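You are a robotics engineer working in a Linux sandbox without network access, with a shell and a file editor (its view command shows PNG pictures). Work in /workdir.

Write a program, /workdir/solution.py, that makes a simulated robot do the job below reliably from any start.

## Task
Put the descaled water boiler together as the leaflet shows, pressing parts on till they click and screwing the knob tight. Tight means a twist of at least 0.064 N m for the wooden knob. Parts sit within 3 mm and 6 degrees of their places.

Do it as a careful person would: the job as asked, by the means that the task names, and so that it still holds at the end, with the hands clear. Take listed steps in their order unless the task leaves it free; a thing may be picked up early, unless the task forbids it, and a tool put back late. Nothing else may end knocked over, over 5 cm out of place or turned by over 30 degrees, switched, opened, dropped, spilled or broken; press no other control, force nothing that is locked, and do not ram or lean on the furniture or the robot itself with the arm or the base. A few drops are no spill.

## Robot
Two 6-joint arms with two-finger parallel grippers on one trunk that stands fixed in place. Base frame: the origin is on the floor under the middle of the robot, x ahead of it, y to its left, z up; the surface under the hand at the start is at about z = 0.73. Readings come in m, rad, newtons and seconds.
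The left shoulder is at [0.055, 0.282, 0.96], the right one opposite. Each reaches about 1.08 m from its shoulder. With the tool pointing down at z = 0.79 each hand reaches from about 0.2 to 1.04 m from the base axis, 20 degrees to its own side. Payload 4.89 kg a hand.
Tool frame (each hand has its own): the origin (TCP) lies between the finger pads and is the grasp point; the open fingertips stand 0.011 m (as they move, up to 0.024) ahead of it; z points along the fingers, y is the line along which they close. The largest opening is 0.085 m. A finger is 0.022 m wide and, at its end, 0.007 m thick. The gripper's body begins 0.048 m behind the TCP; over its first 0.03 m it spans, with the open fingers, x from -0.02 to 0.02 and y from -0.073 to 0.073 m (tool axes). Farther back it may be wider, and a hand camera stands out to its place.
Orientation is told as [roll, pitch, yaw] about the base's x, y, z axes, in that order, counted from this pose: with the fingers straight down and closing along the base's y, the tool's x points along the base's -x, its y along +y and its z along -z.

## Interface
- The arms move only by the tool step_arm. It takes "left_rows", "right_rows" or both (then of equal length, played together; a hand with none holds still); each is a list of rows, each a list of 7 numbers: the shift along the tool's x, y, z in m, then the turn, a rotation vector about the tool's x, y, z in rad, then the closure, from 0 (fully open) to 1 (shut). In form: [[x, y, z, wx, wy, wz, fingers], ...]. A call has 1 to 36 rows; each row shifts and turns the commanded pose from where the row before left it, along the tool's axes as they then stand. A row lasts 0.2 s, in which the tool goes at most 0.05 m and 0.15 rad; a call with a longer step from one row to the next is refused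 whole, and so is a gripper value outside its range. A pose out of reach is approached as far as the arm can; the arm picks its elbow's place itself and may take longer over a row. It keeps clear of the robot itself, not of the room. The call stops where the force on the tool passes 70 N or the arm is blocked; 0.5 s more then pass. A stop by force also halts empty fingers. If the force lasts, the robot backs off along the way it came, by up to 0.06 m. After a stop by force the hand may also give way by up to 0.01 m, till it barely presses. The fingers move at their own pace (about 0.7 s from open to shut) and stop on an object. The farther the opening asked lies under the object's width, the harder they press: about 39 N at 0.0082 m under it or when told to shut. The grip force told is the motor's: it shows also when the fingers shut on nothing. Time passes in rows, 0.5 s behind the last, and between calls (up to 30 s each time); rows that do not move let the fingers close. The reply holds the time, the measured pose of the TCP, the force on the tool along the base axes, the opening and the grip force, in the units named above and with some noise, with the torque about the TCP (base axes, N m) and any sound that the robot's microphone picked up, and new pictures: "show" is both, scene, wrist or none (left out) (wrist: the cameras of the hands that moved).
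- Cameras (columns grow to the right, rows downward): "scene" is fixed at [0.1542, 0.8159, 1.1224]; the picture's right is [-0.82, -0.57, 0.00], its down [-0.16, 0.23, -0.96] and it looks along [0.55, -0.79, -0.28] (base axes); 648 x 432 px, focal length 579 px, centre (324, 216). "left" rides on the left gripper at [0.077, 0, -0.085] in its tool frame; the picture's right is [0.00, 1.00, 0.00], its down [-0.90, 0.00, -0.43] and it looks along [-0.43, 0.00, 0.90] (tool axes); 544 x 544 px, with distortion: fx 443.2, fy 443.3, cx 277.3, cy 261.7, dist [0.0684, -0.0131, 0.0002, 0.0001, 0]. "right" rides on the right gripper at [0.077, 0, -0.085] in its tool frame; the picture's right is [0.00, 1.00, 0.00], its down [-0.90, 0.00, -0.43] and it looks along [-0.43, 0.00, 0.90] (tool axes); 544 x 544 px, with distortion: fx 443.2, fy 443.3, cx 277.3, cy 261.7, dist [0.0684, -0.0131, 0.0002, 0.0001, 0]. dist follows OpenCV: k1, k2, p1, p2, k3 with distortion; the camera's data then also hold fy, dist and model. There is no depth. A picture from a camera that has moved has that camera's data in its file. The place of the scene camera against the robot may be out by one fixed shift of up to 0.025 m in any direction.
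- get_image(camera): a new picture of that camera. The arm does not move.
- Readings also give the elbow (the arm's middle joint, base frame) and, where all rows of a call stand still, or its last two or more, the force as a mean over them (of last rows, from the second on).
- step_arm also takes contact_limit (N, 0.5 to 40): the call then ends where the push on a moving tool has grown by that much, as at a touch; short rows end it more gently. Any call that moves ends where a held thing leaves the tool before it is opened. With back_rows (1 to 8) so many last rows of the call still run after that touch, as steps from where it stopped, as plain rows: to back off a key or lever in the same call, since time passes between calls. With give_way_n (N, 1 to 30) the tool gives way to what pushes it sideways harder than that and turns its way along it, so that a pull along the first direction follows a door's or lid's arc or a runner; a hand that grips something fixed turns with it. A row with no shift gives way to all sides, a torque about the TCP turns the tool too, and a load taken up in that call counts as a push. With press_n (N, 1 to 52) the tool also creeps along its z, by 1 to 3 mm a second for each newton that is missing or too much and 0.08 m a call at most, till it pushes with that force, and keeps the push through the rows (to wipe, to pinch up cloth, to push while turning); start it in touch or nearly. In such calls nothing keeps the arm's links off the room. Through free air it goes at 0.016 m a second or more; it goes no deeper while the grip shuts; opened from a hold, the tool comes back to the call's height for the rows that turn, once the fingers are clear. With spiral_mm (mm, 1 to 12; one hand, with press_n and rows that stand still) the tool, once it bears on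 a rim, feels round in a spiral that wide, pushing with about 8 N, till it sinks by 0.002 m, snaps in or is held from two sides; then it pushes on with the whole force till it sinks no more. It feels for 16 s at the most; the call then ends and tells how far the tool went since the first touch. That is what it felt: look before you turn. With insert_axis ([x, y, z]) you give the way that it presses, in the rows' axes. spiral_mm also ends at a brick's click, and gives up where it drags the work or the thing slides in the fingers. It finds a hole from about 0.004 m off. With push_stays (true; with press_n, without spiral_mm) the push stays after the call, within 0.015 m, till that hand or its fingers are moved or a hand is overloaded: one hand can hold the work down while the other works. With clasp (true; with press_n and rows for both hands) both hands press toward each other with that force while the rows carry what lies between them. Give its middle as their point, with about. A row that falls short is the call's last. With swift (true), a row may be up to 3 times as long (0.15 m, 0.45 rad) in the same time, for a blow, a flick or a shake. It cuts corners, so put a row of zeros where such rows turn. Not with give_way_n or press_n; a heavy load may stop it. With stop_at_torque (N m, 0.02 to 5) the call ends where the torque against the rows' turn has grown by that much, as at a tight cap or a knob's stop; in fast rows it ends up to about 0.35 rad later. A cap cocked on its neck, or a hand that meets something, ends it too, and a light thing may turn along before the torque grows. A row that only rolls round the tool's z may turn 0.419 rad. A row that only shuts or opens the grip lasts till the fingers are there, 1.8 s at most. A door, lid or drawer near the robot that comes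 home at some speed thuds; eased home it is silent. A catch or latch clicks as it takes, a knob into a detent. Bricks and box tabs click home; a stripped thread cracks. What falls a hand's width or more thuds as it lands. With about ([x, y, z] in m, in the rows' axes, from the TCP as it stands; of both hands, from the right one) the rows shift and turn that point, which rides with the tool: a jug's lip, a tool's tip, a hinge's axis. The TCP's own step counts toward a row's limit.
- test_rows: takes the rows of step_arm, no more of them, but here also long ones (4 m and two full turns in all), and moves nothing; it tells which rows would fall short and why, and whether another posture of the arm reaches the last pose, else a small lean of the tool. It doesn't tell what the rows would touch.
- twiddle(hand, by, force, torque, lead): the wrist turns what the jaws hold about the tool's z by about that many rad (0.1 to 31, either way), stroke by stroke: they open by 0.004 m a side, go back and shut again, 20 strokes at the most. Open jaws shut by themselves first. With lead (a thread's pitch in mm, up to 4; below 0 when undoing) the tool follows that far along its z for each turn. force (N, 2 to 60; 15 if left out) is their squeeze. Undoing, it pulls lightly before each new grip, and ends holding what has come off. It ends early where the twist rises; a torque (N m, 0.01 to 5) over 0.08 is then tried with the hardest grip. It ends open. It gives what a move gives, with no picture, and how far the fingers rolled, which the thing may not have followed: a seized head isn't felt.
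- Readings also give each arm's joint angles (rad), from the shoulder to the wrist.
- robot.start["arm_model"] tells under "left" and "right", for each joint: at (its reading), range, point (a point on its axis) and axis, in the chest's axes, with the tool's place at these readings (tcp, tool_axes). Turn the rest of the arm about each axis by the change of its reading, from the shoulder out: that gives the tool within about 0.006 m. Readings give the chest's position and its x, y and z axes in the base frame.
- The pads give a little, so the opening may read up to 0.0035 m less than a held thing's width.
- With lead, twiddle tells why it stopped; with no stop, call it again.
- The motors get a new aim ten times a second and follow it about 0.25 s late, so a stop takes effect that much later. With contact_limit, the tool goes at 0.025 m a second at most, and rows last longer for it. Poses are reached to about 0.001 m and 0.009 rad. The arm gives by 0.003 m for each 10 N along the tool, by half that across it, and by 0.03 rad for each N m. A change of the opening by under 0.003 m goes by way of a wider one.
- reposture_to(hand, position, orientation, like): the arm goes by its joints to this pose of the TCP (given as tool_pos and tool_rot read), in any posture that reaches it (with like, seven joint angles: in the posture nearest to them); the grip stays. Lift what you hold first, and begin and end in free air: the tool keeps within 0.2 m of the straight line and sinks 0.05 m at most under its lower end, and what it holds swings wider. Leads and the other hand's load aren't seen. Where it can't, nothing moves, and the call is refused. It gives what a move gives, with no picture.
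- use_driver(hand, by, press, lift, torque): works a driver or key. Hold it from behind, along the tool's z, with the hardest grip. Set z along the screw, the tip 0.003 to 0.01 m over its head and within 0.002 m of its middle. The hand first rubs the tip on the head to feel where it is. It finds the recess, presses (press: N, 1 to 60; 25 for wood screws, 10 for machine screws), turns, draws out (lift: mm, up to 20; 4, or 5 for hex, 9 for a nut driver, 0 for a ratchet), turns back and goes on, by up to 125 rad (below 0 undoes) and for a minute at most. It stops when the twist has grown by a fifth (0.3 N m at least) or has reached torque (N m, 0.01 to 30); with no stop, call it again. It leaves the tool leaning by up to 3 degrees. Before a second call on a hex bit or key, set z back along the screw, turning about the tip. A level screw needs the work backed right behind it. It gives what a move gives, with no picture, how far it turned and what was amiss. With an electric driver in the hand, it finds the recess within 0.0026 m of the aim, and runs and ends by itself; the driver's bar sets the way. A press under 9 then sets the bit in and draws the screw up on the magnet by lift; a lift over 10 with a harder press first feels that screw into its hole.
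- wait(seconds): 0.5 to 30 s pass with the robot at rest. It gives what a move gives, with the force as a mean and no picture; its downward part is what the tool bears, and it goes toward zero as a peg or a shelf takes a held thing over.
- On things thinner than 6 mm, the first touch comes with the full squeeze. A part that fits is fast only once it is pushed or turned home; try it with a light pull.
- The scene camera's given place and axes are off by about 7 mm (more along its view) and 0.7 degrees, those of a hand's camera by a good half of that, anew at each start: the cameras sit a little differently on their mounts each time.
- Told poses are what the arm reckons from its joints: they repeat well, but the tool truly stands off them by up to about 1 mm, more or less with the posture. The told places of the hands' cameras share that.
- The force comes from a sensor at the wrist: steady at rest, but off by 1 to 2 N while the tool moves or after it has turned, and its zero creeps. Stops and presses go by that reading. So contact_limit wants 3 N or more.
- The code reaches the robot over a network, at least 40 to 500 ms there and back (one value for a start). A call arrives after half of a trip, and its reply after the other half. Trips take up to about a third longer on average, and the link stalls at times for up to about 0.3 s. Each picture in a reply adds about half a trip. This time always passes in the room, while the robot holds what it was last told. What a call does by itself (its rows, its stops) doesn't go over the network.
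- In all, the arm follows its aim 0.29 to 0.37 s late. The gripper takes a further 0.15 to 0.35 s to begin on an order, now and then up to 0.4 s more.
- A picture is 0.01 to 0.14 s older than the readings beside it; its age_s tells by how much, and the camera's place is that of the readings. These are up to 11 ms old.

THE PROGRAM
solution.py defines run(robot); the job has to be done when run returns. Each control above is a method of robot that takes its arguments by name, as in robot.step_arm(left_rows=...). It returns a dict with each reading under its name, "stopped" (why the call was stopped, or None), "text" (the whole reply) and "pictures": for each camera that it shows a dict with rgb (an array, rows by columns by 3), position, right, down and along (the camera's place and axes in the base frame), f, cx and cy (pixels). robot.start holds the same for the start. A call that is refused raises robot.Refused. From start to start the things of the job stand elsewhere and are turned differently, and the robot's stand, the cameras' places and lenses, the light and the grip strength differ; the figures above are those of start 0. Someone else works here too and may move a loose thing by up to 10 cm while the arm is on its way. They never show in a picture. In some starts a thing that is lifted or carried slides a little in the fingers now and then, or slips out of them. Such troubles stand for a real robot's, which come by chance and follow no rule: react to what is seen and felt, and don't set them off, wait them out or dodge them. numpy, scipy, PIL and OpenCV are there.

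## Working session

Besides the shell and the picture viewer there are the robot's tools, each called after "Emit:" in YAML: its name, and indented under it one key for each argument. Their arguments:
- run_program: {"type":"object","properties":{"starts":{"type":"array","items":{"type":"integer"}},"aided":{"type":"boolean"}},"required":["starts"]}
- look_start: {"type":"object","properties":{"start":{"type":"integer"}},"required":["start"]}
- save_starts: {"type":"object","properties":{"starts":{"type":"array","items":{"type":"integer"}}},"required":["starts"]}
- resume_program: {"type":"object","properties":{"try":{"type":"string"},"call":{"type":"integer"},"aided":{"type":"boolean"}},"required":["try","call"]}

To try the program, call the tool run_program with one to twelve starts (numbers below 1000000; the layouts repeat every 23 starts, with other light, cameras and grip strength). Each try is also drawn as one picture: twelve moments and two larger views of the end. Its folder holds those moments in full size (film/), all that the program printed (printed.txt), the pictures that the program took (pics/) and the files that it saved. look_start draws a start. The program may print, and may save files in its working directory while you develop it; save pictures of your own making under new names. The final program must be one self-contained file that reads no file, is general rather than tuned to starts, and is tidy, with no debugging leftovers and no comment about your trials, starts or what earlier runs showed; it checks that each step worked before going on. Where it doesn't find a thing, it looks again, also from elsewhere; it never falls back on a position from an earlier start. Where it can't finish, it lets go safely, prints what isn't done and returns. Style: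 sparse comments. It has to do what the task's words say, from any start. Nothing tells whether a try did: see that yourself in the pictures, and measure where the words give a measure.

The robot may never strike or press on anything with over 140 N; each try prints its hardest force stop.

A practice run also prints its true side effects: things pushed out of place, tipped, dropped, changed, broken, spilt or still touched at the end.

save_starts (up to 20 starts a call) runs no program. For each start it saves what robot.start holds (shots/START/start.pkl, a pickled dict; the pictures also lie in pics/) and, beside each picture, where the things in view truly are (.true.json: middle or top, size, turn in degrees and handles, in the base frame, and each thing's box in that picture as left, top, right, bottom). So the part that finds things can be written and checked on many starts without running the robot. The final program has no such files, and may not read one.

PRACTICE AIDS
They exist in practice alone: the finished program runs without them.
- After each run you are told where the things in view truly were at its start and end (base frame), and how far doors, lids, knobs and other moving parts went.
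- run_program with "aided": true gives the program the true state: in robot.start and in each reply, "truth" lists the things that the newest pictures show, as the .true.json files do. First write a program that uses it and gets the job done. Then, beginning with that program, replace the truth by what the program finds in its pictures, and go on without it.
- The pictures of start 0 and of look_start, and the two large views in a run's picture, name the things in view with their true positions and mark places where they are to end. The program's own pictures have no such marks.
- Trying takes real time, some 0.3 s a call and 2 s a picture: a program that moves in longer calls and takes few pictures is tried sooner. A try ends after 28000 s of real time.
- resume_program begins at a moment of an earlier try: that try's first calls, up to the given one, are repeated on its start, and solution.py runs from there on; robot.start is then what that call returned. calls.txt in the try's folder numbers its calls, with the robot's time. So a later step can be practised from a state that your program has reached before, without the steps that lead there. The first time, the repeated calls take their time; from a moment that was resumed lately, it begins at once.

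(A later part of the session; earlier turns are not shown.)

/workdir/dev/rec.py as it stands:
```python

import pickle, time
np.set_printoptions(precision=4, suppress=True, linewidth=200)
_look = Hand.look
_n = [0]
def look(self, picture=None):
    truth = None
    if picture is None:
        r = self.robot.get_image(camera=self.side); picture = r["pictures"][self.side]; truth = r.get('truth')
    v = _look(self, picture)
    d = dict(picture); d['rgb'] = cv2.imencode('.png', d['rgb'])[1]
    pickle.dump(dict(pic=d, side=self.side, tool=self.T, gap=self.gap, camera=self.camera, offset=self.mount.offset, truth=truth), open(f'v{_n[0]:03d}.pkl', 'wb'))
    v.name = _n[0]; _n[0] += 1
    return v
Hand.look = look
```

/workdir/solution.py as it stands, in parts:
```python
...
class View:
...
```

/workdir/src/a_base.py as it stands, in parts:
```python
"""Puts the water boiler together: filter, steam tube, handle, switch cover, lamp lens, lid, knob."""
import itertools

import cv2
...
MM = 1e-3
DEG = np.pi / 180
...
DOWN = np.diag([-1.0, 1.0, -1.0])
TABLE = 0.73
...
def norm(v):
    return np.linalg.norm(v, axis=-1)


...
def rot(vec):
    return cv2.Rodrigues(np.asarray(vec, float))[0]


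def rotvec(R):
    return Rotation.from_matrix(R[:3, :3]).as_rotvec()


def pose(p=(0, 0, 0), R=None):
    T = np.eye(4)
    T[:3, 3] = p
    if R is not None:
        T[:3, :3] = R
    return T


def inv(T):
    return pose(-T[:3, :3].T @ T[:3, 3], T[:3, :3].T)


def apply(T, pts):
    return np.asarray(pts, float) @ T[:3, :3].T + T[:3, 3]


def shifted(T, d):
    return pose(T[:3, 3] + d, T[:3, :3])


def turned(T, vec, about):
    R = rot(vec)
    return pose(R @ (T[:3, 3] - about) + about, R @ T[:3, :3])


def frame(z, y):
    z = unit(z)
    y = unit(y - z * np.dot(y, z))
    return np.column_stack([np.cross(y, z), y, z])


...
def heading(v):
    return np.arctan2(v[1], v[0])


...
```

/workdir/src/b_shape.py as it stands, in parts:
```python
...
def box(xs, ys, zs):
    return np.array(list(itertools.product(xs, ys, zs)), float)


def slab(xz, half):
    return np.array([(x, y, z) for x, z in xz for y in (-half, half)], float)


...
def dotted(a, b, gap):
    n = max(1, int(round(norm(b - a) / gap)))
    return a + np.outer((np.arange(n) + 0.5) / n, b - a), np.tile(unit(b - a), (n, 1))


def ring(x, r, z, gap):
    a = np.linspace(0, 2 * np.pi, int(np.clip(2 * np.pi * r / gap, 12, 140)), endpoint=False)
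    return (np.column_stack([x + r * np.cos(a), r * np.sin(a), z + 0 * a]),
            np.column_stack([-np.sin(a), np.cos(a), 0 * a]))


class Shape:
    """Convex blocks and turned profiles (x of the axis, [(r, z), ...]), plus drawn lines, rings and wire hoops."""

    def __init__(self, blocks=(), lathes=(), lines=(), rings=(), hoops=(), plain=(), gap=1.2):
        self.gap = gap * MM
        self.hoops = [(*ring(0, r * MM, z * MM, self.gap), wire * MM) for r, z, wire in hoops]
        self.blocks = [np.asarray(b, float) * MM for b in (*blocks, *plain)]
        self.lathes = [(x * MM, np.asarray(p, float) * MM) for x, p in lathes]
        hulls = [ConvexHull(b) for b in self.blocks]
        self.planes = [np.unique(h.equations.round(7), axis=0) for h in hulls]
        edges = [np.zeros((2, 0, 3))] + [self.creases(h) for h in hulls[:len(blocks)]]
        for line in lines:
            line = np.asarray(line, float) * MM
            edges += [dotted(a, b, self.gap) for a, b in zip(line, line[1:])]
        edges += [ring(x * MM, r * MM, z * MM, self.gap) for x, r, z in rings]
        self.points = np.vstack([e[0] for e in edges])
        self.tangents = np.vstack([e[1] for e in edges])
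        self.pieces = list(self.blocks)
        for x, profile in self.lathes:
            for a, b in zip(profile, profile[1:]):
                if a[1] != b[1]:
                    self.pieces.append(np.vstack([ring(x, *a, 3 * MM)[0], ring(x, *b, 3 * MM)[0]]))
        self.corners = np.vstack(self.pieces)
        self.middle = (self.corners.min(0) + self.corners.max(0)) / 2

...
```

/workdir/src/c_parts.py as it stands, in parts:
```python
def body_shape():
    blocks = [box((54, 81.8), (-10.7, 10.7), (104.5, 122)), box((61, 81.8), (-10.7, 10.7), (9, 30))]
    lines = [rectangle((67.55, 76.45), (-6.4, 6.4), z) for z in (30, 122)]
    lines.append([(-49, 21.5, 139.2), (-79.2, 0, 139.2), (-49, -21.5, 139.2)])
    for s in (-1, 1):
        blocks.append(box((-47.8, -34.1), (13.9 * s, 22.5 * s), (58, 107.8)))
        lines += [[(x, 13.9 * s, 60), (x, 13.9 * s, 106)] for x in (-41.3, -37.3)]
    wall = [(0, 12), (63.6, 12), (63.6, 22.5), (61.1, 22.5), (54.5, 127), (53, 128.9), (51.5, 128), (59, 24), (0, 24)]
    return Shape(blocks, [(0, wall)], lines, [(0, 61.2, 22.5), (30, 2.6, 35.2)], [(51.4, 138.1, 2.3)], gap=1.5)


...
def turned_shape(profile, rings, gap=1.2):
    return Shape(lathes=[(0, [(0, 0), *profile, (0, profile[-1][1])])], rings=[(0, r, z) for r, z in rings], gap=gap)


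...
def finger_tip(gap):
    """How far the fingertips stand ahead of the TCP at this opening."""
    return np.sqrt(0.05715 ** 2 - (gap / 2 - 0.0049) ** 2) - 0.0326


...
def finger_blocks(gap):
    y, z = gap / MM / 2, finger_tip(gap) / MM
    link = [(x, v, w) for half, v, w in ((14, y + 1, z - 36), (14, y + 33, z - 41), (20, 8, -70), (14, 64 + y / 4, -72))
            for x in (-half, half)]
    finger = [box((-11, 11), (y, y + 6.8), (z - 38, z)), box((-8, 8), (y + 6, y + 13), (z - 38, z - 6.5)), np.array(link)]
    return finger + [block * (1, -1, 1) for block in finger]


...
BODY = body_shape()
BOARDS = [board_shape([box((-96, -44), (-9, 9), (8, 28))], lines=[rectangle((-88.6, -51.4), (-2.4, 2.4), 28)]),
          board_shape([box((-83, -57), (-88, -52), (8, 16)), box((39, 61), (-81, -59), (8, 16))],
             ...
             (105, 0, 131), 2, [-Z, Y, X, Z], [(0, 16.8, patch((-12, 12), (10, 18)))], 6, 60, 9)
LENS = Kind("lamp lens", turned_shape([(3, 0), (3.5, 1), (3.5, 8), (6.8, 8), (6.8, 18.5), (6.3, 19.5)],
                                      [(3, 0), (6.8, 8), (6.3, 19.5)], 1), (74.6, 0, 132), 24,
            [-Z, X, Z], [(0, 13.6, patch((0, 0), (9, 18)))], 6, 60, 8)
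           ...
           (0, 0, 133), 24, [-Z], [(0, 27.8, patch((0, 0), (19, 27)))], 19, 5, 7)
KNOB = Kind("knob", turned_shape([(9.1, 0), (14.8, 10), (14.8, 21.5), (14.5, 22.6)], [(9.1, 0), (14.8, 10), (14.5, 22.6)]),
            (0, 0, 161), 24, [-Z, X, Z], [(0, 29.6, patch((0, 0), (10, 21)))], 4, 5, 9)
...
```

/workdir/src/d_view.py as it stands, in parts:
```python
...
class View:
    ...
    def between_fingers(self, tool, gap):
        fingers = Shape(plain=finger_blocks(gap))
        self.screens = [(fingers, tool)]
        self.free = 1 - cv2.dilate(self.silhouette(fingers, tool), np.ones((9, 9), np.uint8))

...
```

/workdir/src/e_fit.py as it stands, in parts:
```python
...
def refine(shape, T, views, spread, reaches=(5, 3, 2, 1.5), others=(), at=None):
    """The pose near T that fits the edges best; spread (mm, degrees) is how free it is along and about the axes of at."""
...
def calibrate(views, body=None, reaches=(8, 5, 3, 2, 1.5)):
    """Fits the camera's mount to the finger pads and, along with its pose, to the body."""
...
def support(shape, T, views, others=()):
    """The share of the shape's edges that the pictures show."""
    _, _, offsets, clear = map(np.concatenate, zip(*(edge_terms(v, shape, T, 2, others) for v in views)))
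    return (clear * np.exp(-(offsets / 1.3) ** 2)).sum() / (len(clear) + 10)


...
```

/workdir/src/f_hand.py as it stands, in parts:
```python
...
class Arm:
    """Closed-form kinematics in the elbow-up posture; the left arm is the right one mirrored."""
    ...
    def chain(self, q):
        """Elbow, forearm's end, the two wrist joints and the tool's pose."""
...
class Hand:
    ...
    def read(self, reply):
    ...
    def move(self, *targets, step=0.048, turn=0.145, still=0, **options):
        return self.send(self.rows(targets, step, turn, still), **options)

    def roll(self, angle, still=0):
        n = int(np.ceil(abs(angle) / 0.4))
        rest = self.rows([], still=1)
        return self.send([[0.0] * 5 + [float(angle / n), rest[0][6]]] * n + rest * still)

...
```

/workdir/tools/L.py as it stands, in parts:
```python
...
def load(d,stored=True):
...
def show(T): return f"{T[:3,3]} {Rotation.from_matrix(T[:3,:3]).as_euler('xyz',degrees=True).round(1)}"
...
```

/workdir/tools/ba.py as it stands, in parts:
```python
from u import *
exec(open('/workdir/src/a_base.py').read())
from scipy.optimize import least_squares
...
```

View /workdir/v/a.png

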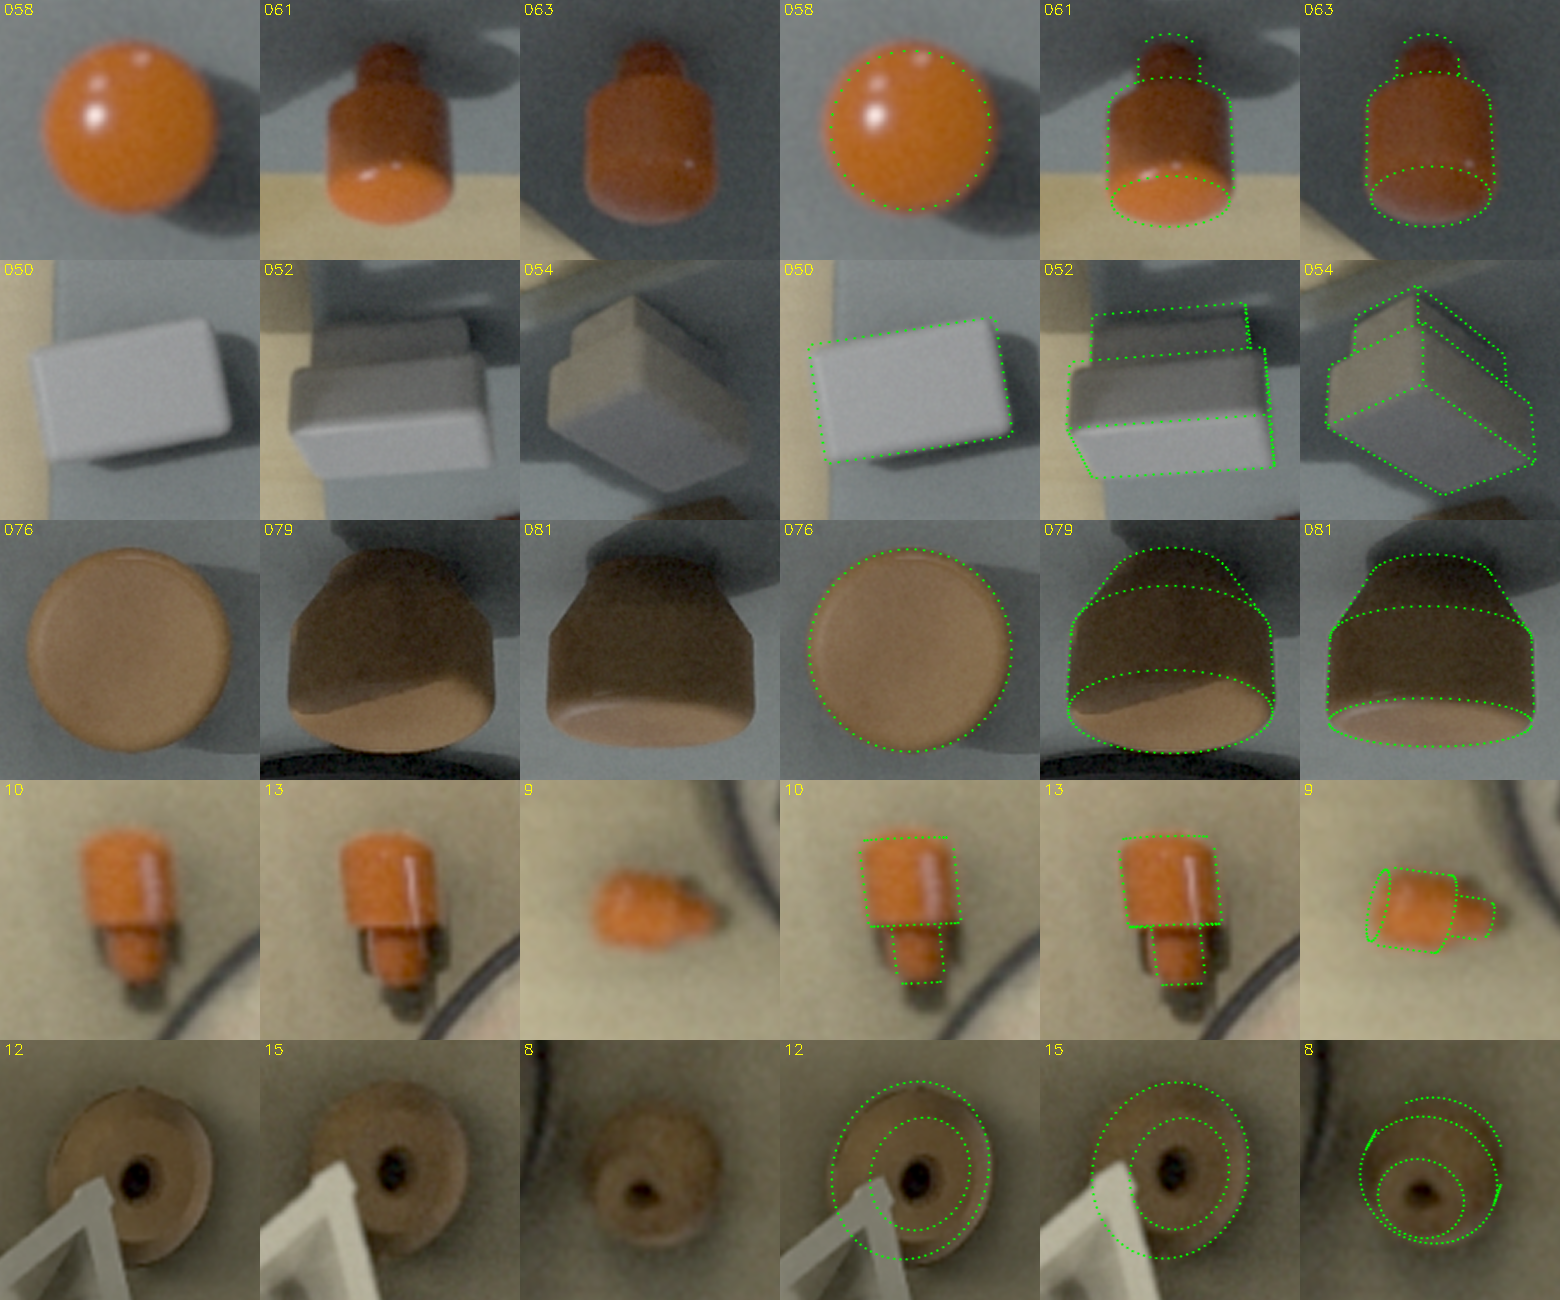

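```bash
cd /workdir && python - <<'E'
s=open('src/b_shape.py').read()
s=s.replace('''        self.pieces = list(self.blocks)
''','''        self.bends = [(*ring(x * MM, b[0] * MM, b[1] * MM, self.gap), np.subtract(b, a), np.subtract(c, b))
                      for x, p in lathes for a, b, c in zip(p, p[1:], p[2:]) if smooth and (x, *b) not in rings]
        self.pieces = list(self.blocks)
''').replace("plain=(), gap=1.2):","plain=(), gap=1.2, smooth=False):")
s=s.replace('''        for x, profile in self.lathes:
            e = eye - x * X
''','''        for p, t, *faces in self.bends:
            before, after = (((dz * np.cross(t, Z) - dr * Z) * (eye - p)).sum(1) for dr, dz in faces)
            pts.append(p[before * after < 0])
            tans.append(t[before * after < 0])
        for x, profile in self.lathes:
            e = eye - x * X
''')
s=s.replace('''class Shape:''','''def skin(blocks, gap):
    """Points about gap apart all over the blocks, in metres."""
    pts = []
    for block in blocks:
        for a, b, c in block[ConvexHull(block).simplices]:
            n = int(2 * norm([b - a, c - a, c - b]).max() / gap) + 1
            i, j = np.triu_indices(n + 1)
            pts.append(a + np.outer(i, b - a) / n + np.outer(n - j, c - a) / n)
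    pts = np.vstack([*blocks, *pts])
    return pts[np.unique(np.rint(pts / gap), axis=0, return_index=True)[1]] * MM


class Shape:''')
open('src/b_shape.py','w').write(s)
s=open('src/a_base.py').read()
s=s.replace("import itertools\n","import functools\nimport itertools\n")
open('src/a_base.py','w').write(s)
s=open('src/c_parts.py').read()
s=s.replace('''    return Shape(lathes=[(0, [(0, 0), *profile, (0, profile[-1][1])])], rings=[(0, r, z) for r, z in rings], gap=gap)''','''    return Shape(lathes=[(0, [(0, 0), *profile, (0, profile[-1][1])])], rings=[(0, r, z) for r, z in rings],
                 gap=gap, smooth=True)''')
s=s.replace('''(6.8, 18.5), (6.3, 19.5)],
                                      [(3, 0), (6.8, 8), (6.3, 19.5)], 1)''','''(6.8, 18.2), (5, 19.2), (2.5, 20)],
                                      [(3, 0), (6.8, 8)], 1)''')
s=s.replace('''turned_shape([(9.1, 0), (14.8, 10), (14.8, 21.5), (14.5, 22.6)], [(9.1, 0), (14.8, 10), (14.5, 22.6)])''','''turned_shape([(9.8, 0), (10, 2), (14.8, 10), (14.8, 21.5), (14.2, 22.6)], [(2.9, 0), (14.2, 22.6)])''')
s=s.replace('''[(51.4, 138.1, 2.3)], gap=1.5)''','''[(51.4, 138.1, 2.3)],
                 [[(-78, 0, 138.5), (-52, 19, 138.5), (-52, -19, 138.5), (-56, 0, 105)]], gap=1.5)''')
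s=s.replace('''BOARDS = [''','''BULK = Shape(lathes=[(0, [(0, 0), (64, 0), (64, 23), (61, 23), (58, 70), (55, 141), (0, 141)])],
             plain=[block / MM for block in BODY.blocks])
BOARDS = [''')
open('src/c_parts.py','w').write(s)
s=open('src/f_hand.py').read()
s=s[:s.index('    def roll(')]+'''    def settle(self, target):
        for _ in range(3):
            if norm(target[:3, 3] - self.T[:3, 3]) < 0.2 * MM and norm(rotvec(inv(self.T) @ target)) < 0.002:
                break
            self.move(target, still=1)

    def fingers(self, opening):
        self.opening = opening
        return self.move(still=1)

    def look(self, picture=None):
        view = View(picture or self.robot.get_image(camera=self.side)["pictures"][self.side], self.mount)
        view.tool, view.gap, view.told = self.T, self.gap, self.T @ self.camera
        view.between_fingers(self.T, self.gap)
        return view
'''
open('src/f_hand.py','w').write(s)
E
cat > src/g_room.py <<'E'


# ---------------------------------------------------------------- free room

@functools.lru_cache
def gripper_points(width, opening):
    """The fingertips as they close from opening to width, and the rest of the gripper, in the tool's frame."""
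    inner, outer, tip = width / MM / 2, opening / MM / 2, finger_tip(width) / MM
    outline = [(s * x, tip - back) for s in (-1, 1) for x, back in ((7, 0), (9.9, 1.1), (11, 4), (11, 38))]
    tips = [np.array([(x, s * y, z) for x, z in outline for y in (inner, outer + 6.8)]) for s in (-1, 1)]
    fingers = finger_blocks(opening)
    barrel = np.vstack([ring(0, 40, z, 10)[0] for z in (-102, -200)])
    rest = [box((-20, 20), (-38, 38), (-102, -48)), box((-20, 20), (-75, 75), (-93, -70)), barrel,
            box((-56, -30), (-20, 20), (-120, -83)), slab([(63, -95), (89, -84), (99, -105), (75, -116), (30, -135)], 16)]
    return skin(tips + fingers[1::3], 3), skin(rest + fingers[2::3], 11)


def arm_points(arm, T):
    """The undersides of the forearm and the wrist."""
    joints = arm.chain(arm.joints(T))[0]
    centres = np.vstack([joints[1:]] + [dotted(a, b, 0.05)[0] for a, b in zip(joints, joints[1:])])
    under = np.vstack([ring(0, r, z, 0.03)[0] for r, z in ((0.025, -0.06), (0.06, -0.03))])
    return (centres[:, None] + under).reshape(-1, 3)


class Ground:
    """How high things stand on the table, on a grid of 1 mm. Unmodelled things stand beyond x = far."""

    CORNER = np.array([0.0, -0.95])

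    def __init__(self, things, far):
        self.far = far
        heights = np.zeros((1400, 1900), np.uint8)
        pieces = [apply(T, piece) for shape, T in things for piece in shape.pieces]
        for piece in sorted(pieces, key=lambda p: p[:, 2].max()):
            top = int(np.clip(np.ceil((piece[:, 2].max() - TABLE) / MM - 0.3), 0, 255))
            cv2.fillConvexPoly(heights, cv2.convexHull(np.int32((piece[:, :2] - self.CORNER)[:, ::-1] / MM + 0.5)), top)
        self.near, self.wide = (cv2.dilate(heights, cv2.getStructuringElement(cv2.MORPH_ELLIPSE, (n, n))) for n in (5, 17))

    def height(self, pts, grid):
        cells = np.clip(np.rint((pts[..., :2] - self.CORNER) / MM).astype(int), 0, np.array(grid.shape) - 1)
        return TABLE + grid[cells[..., 0], cells[..., 1]] * MM

    def room(self, pts, grid=None):
        return (pts[..., 2] - self.height(pts, self.wide if grid is None else grid)).min(-1)

    def intrusion(self, pts):
        """How deep the points dip into the space where the unmodelled things may be."""
        beyond = pts[pts[:, 0] > self.far]
        return (TABLE + np.minimum(1.7 * (beyond[:, 0] - self.far), 0.28) - beyond[:, 2]).max(initial=0)

    def path(self, arm, start, goal, pts, margin=0.02):
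        """Poses along the joints' straight way, raised over whatever is in between."""
        a, b = arm.joints(start), arm.joints(goal)
        rough = [arm.chain(q)[1] for q in np.linspace(a, b, 9)]
        steps = [inv(p) @ q for p, q in zip(rough, rough[1:])]
        n = 8 * max(max(norm(s[:3, 3]) / 0.042, norm(rotvec(s)) / 0.14) for s in steps)
        poses = [arm.chain(q)[1] for q in np.linspace(a, b, int(n) + 2)]
        clouds = [np.vstack([apply(T, pts), arm_points(arm, T)]) for T in poses]
        depth = np.array([self.intrusion(c) for c in clouds])
        lifts = np.maximum([margin - self.room(c) for c in clouds], depth - np.linspace(depth[0], depth[-1], len(depth)))
        z = np.array([T[2, 3] for T in poses]) + ndimage.maximum_filter1d(np.maximum(lifts, 0), 3)
        z = np.minimum(np.maximum.accumulate(z), np.maximum.accumulate(z[::-1])[::-1])
        return [shifted(T, (h - T[2, 3]) * Z) for T, h in zip(poses, z)] + [goal]
E
cat > build.sh <<'E'
#!/bin/bash
cd /workdir; cat src/*.py "$@" > solution.py
E
cat > dev/lib1.py <<'E'

def rep(h, tag=''):
    r = h.reply
    extra = {k: v for k, v in r.items() if not k.startswith(('left', 'right', 'chest', 'pictures', 'truth', 'text', 'time')) and v}
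    print(tag, h.T[:3, 3], 'F', h.force.round(1), 'M', h.torque.round(3), 'gap', h.gap, extra, flush=True)
def tr(robot, name):
    for c in ('scene',):
        for t in robot.get_image(camera=c)['truth']:
            if t['name'] == name: return t
def go(h, T, things, load=None):
    pts = np.vstack(gripper_points(round(h.gap, 3), round(h.gap, 3)))
    if load is not None: pts = np.vstack([pts, load])
    h.move(*Ground(things, 0.75).path(h.arm, h.T, T, pts), still=1)
    if h.reply['stopped']: print('STOP', h.reply['stopped'])
    h.settle(T)
def down(p, a=0): return pose(p, rot(Z * a) @ DOWN)
def park(h, things): go(h, down([0.38, 0.55 * h.sign, 1.08]), things)
def see_body(h, t, things, cal=False):
    B = pose([*t['centre'][:2], TABLE], rot(Z * t['yaw'] * DEG)); vs = []
    for a in (-1.4, 0, 1.4) if cal else (-0.8, 0.8):
        go(h, down([*B[:2, 3], 0.97], a), things); vs.append(h.look())
    B = refine(BODY, B, vs, STANDING, (8, 5, 3, 2, 1.5))
    if cal: B = calibrate(vs, B)
    print('body', B[:3, 3], heading(B[:3, 0]) / DEG, support(BODY, B, vs))
    return B
E
cat > dev/e5.py <<'E'
def run(robot):
    L, R = hands = [Hand(robot, s) for s in ('left', 'right')]
    for h in hands: calibrate([h.look(robot.start['pictures'][h.side])], None, (30, 20, 12, 8, 5, 3, 2))
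    park(L, [])
    for attempt in range(3):
        t = tr(robot, 'water boiler body')
        B = see_body(R, t, [], True)
        R.fingers(0.03)
        G = B @ pose([0, -0.0525, 0.125 + finger_tip(0.004)], DOWN)
        go(R, shifted(G, 0.04 * Z), [(BULK, B)])
        if norm(np.subtract(tr(robot, 'water boiler body')['centre'], t['centre'])) < 0.003: break
    R.move(G, contact_limit=6); rep(R, 'down')
    R.fingers(0); rep(R, 'shut')
    for i in range(4): R.move(shifted(R.T, 0.003 * Z), still=3); rep(R, 'lift')
    R.look(); print(tr(robot, 'water boiler body'))
    T0 = R.T
    R.move(*[shifted(turned(T0, Z * 0.1 * i, B[:3, 3]), [-0.009 * i, -0.001 * i, 0]) for i in range(1, 9)], still=2); rep(R, 'turned')
    print(tr(robot, 'water boiler body'))
    R.move(shifted(R.T, -0.012 * Z), still=2); rep(R, 'set')
    R.fingers(0.03); R.move(shifted(R.T, 0.06 * Z)); rep(R)
    print(R.reply['text'])
E
./build.sh dev/rec.py dev/lib1.py dev/e5.py; cd tools; python -c "
from L import *
t=time.time(); a,b=gripper_points(0.02,0.03); print(a.shape,b.shape,time.time()-t)
st=pickle.load(open('../shots/0/start.pkl','rb')); arm=Arm(st,'right')
g=Ground([(BULK,pose([.63,0,.73]))],0.75); print(time.time()-t)
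for T in g.path(arm,pose([.6,-.3,.77],DOWN),pose([.6,.2,.77],DOWN),np.vstack([a,b])): print(show(T))
print(time.time()-t)
"
```

```text
(984, 3) (826, 3) 0.03280067443847656
0.04503512382507324
[ 0.6    -0.3     0.7743] [180.   0. 180.]
[ 0.6172 -0.2719  0.7748] [180.   0. 180.]
[ 0.6323 -0.2418  0.7748] [180.  -0. 180.]
[ 0.6451 -0.2099  0.7748] [180.   0. 180.]
[ 0.6554 -0.1763  0.7748] [-180.    0. -180.]
[ 0.6632 -0.1412  0.8735] [180.   0. 180.]
[ 0.6682 -0.1049  0.9153] [180.   0. 180.]
[ 0.6703 -0.0676  0.9154] [180.   0. 180.]
[ 0.6695 -0.0296  0.9154] [-180.    0. -180.]
[0.6657 0.0089 0.9155] [-180.    0. -180.]
[0.6588 0.0477 0.9156] [180.   0. 180.]
[0.6487 0.0865 0.9153] [180.   0. 180.]
[0.6356 0.1249 0.915 ] [ 180.    0. -180.]
[0.6193 0.1629 0.8413] [180.   0. 180.]
[0.6    0.2    0.7743] [180.   0. 180.]
[0.6  0.2  0.77] [180.   0. 180.]
0.057788848876953125bash: ./build.sh: Permission denied
```

Emit:
run_program:
  starts: [0]
  aided: true

```text
start 0: the program ran to its end; ended at 31 s after 28 calls; force stops 0; side effects: none; picture: runs/007_start0/film.png
truly, at the start (base frame, m): water boiler body middle [0.633, 0.011, 0.8], turned -88.0 degrees; scale filter middle [0.487, 0.128, 0.742], turned 81.0 degrees; steam tube middle [0.522, 0.21, 0.789], turned -91.0 degrees; water boiler handle middle [0.577, -0.187, 0.75], turned -91.0 degrees; switch cover middle [0.617, -0.373, 0.747], turned 101.0 degrees; lamp lens middle [0.693, -0.347, 0.748], turned -142.0 degrees; water boiler lid middle [0.689, 0.342, 0.756], turned -67.0 degrees; wooden knob middle [0.57, 0.35, 0.749], turned -152.0 degrees; boiler handle board middle [0.591, -0.239, 0.738], turned -91.0 degrees; boiler lid board middle [0.594, 0.298, 0.744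], turned -91.0 degrees; water boiler leaflet middle [0.996, 0.241, 0.863], turned -91.0 degrees; kettle lid middle [0.99, -0.306, 0.924], turned to -0.0 degrees (shut 0.0, open 82.0); cup middle [0.864, -0.117, 0.767], turned -86.0 degrees; silver sachet middle [0.837, 0.048, 0.733]; saucer middle [0.863, -0.1, 0.741], turned -90.0 degrees
truly, at the end (base frame, m): water boiler body middle [0.633, 0.011, 0.8], turned -88.0 degrees; scale filter middle [0.487, 0.128, 0.742], turned 81.0 degrees; steam tube middle [0.522, 0.21, 0.789], turned -91.0 degrees; water boiler handle middle [0.577, -0.187, 0.75], turned -91.0 degrees; switch cover middle [0.617, -0.373, 0.747], turned 101.0 degrees; lamp lens middle [0.693, -0.347, 0.748], turned -142.0 degrees; water boiler lid middle [0.689, 0.342, 0.756], turned -67.0 degrees; wooden knob middle [0.57, 0.35, 0.749], turned -152.0 degrees; silver sachet middle [0.837, 0.048, 0.733]; cup middle [0.864, -0.117, 0.767], turned -86.0 degrees; saucer middle [0.863, -0.1, 0.741], turned -90.0 degrees; boiler handle board middle [0.591, -0.239, 0.738], turned -91.0 degrees; boiler lid board middle [0.594, 0.298, 0.744], turned -91.0 degrees
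truly, parts that move: kettle lid turns from 0 (shut) to 82 (open) degrees: -0 at the start, -0 to -0 on the way, -0 at the end; kettle switch turns from 0 (shut) to 14 (open) degrees: 0 at the start, 0 to 0 on the way, 0 at the end
[ 0.0004 -0.0003  0.0001  0.0018  0.0008 -0.0006] 1.942890293094024e-16 None
[-0.0003 -0.0005  0.0028  0.0013  0.0006 -0.0003] 2.3375398838787476e-16 None
```

```bash
cd /workdir && chmod +x build.sh && ./build.sh dev/rec.py dev/lib1.py dev/e5.py && tail -3 solution.py
```

```text
    R.move(shifted(R.T, -0.012 * Z), still=2); rep(R, 'set')
    R.fingers(0.03); R.move(shifted(R.T, 0.06 * Z)); rep(R)
    print(R.reply['text'])
```

Emit:
run_program:
  starts: [0]
  aided: true

```text
start 0: the program ran to its end; ended at 57 s after 39 calls; force stops 0; side effects: none; picture: runs/008_start0/film.png
truly, at the start (base frame, m): water boiler body middle [0.633, 0.011, 0.8], turned -88.0 degrees; scale filter middle [0.487, 0.128, 0.742], turned 81.0 degrees; steam tube middle [0.522, 0.21, 0.789], turned -91.0 degrees; water boiler handle middle [0.577, -0.187, 0.75], turned -91.0 degrees; switch cover middle [0.617, -0.373, 0.747], turned 101.0 degrees; lamp lens middle [0.693, -0.347, 0.748], turned -142.0 degrees; water boiler lid middle [0.689, 0.342, 0.756], turned -67.0 degrees; wooden knob middle [0.57, 0.35, 0.749], turned -152.0 degrees; boiler handle board middle [0.591, -0.239, 0.738], turned -91.0 degrees; boiler lid board middle [0.594, 0.298, 0.744], turned -91.0 degrees; water boiler leaflet middle [0.996, 0.241, 0.863], turned -91.0 degrees; kettle lid middle [0.99, -0.306, 0.924], turned to -0.0 degrees (shut 0.0, open 82.0); cup middle [0.864, -0.117, 0.767], turned -86.0 degrees; silver sachet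 middle [0.837, 0.048, 0.733]; saucer middle [0.863, -0.1, 0.741], turned -90.0 degrees
truly, at the end (base frame, m): water boiler body middle [0.568, 0.009, 0.8], turned -42.0 degrees; scale filter middle [0.487, 0.128, 0.742], turned 81.0 degrees; steam tube middle [0.522, 0.21, 0.789], turned -91.0 degrees; water boiler handle middle [0.577, -0.187, 0.75], turned -91.0 degrees; switch cover middle [0.617, -0.373, 0.747], turned 101.0 degrees; water boiler lid middle [0.689, 0.342, 0.756], turned -67.0 degrees; wooden knob middle [0.57, 0.35, 0.749], turned -152.0 degrees; boiler handle board middle [0.591, -0.239, 0.738], turned -91.0 degrees; silver sachet middle [0.837, 0.048, 0.733]; cup middle [0.864, -0.117, 0.767], turned -86.0 degrees; boiler lid board middle [0.594, 0.298, 0.744], turned -91.0 degrees; saucer middle [0.863, -0.1, 0.741], turned -90.0 degrees
truly, parts that move: kettle lid turns from 0 (shut) to 82 (open) degrees: -0 at the start, -0 to -0 on the way, -0 at the end
body [0.6331 0.0129 0.73  ] -88.33625949162439 0.6752517286140677
down [0.5808 0.0115 0.88  ] F [-0.2 -0.1  0. ] M [ 0.03 -0.01  0.01] gap 0.0304 {}
shut [0.5806 0.0113 0.8799] F [-0.9  0.3  0.6] M [-0.02  0.43 -0.01] gap 0.0048 {}
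lift [0.5813 0.0117 0.881 ] F [ 0.4 -0.3 -5.4] M [0.04 0.35 0.  ] gap 0.004 {}
lift [0.5809 0.0114 0.8841] F [ 0.2  0.3 -5.6] M [-0.03  0.32 -0.01] gap 0.004 {}
lift [0.5802 0.0113 0.8886] F [ 0.4 -0.3 -5.6] M [ 0.04  0.36 -0.01] gap 0.004 {}
lift [0.5802 0.0111 0.8909] F [-0.4 -0.2 -6.2] M [ 0.02  0.24 -0.01] gap 0.004 {}
{'name': 'water boiler body', 'centre': [0.637, 0.011, 0.815], 'size': [0.161, 0.128, 0.14], 'yaw': -88.0, 'tilt': 4, 'foot_top_z': [0.74, 0.89]}
turned [ 0.5262 -0.0351  0.8919] F [-1.4  0.6 -3. ] M [-0.28 -0.04 -0.06] gap 0.004 {}
{'name': 'water boiler body', 'centre': [0.565, 0.006, 0.816], 'size': [0.161, 0.128, 0.14], 'yaw': -42.0, 'tilt': 4, 'foot_top_z': [0.741, 0.891]}
set [ 0.5263 -0.035   0.8802] F [-1.2  0.6 -0.5] M [-0.34  0.08 -0.02] gap 0.0044 {}
 [ 0.5265 -0.0347  0.9396] F [-1.3  1.   2.2] M [-0.16 -0.23 -0.06] gap 0.03 {}
time_s: 56.8
left_tool_pos: [0.3799, 0.5503, 1.0798]
left_tool_rot: [0.002, -0.002, 0.0]
left_wrist_force: [-0.5, 1.0, -0.7]
left_ft_torque: [-0.13, -0.06, 0.01]
left_finger_gap: 0.0852
left_finger_force: 0.1
left_joint angles: [-0.785, -0.421, 0.0, 2.058, 1.641, 1.571, -0.785]
left_elbow: [-0.0581, 0.292, 1.3481]
right_tool_pos: [0.5265, -0.0347, 0.9396]
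right_tool_rot: [-0.002, 0.005, -0.737]
right_wrist_force: [-1.3, 1.0, 2.2]
right_ft_torque: [-0.16, -0.23, -0.06]
right_finger_gap: 0.03
right_finger_force: 0.1
right_joint angles: [0.466, 0.34, 0.0, 1.705, 2.042, 1.567, 1.203]
right_elbow: [0.1829, -0.3499, 1.361]
right joints allow a turn about the tool's z of: [1.745, -4.189]
chest position: [0.0001, -0.0002, 0.9602]
chest axes: [[1.0, 0.0, -0.0001], [0.0, 1.0, 0.0], [0.0001, 0.0, 1.0]]
```

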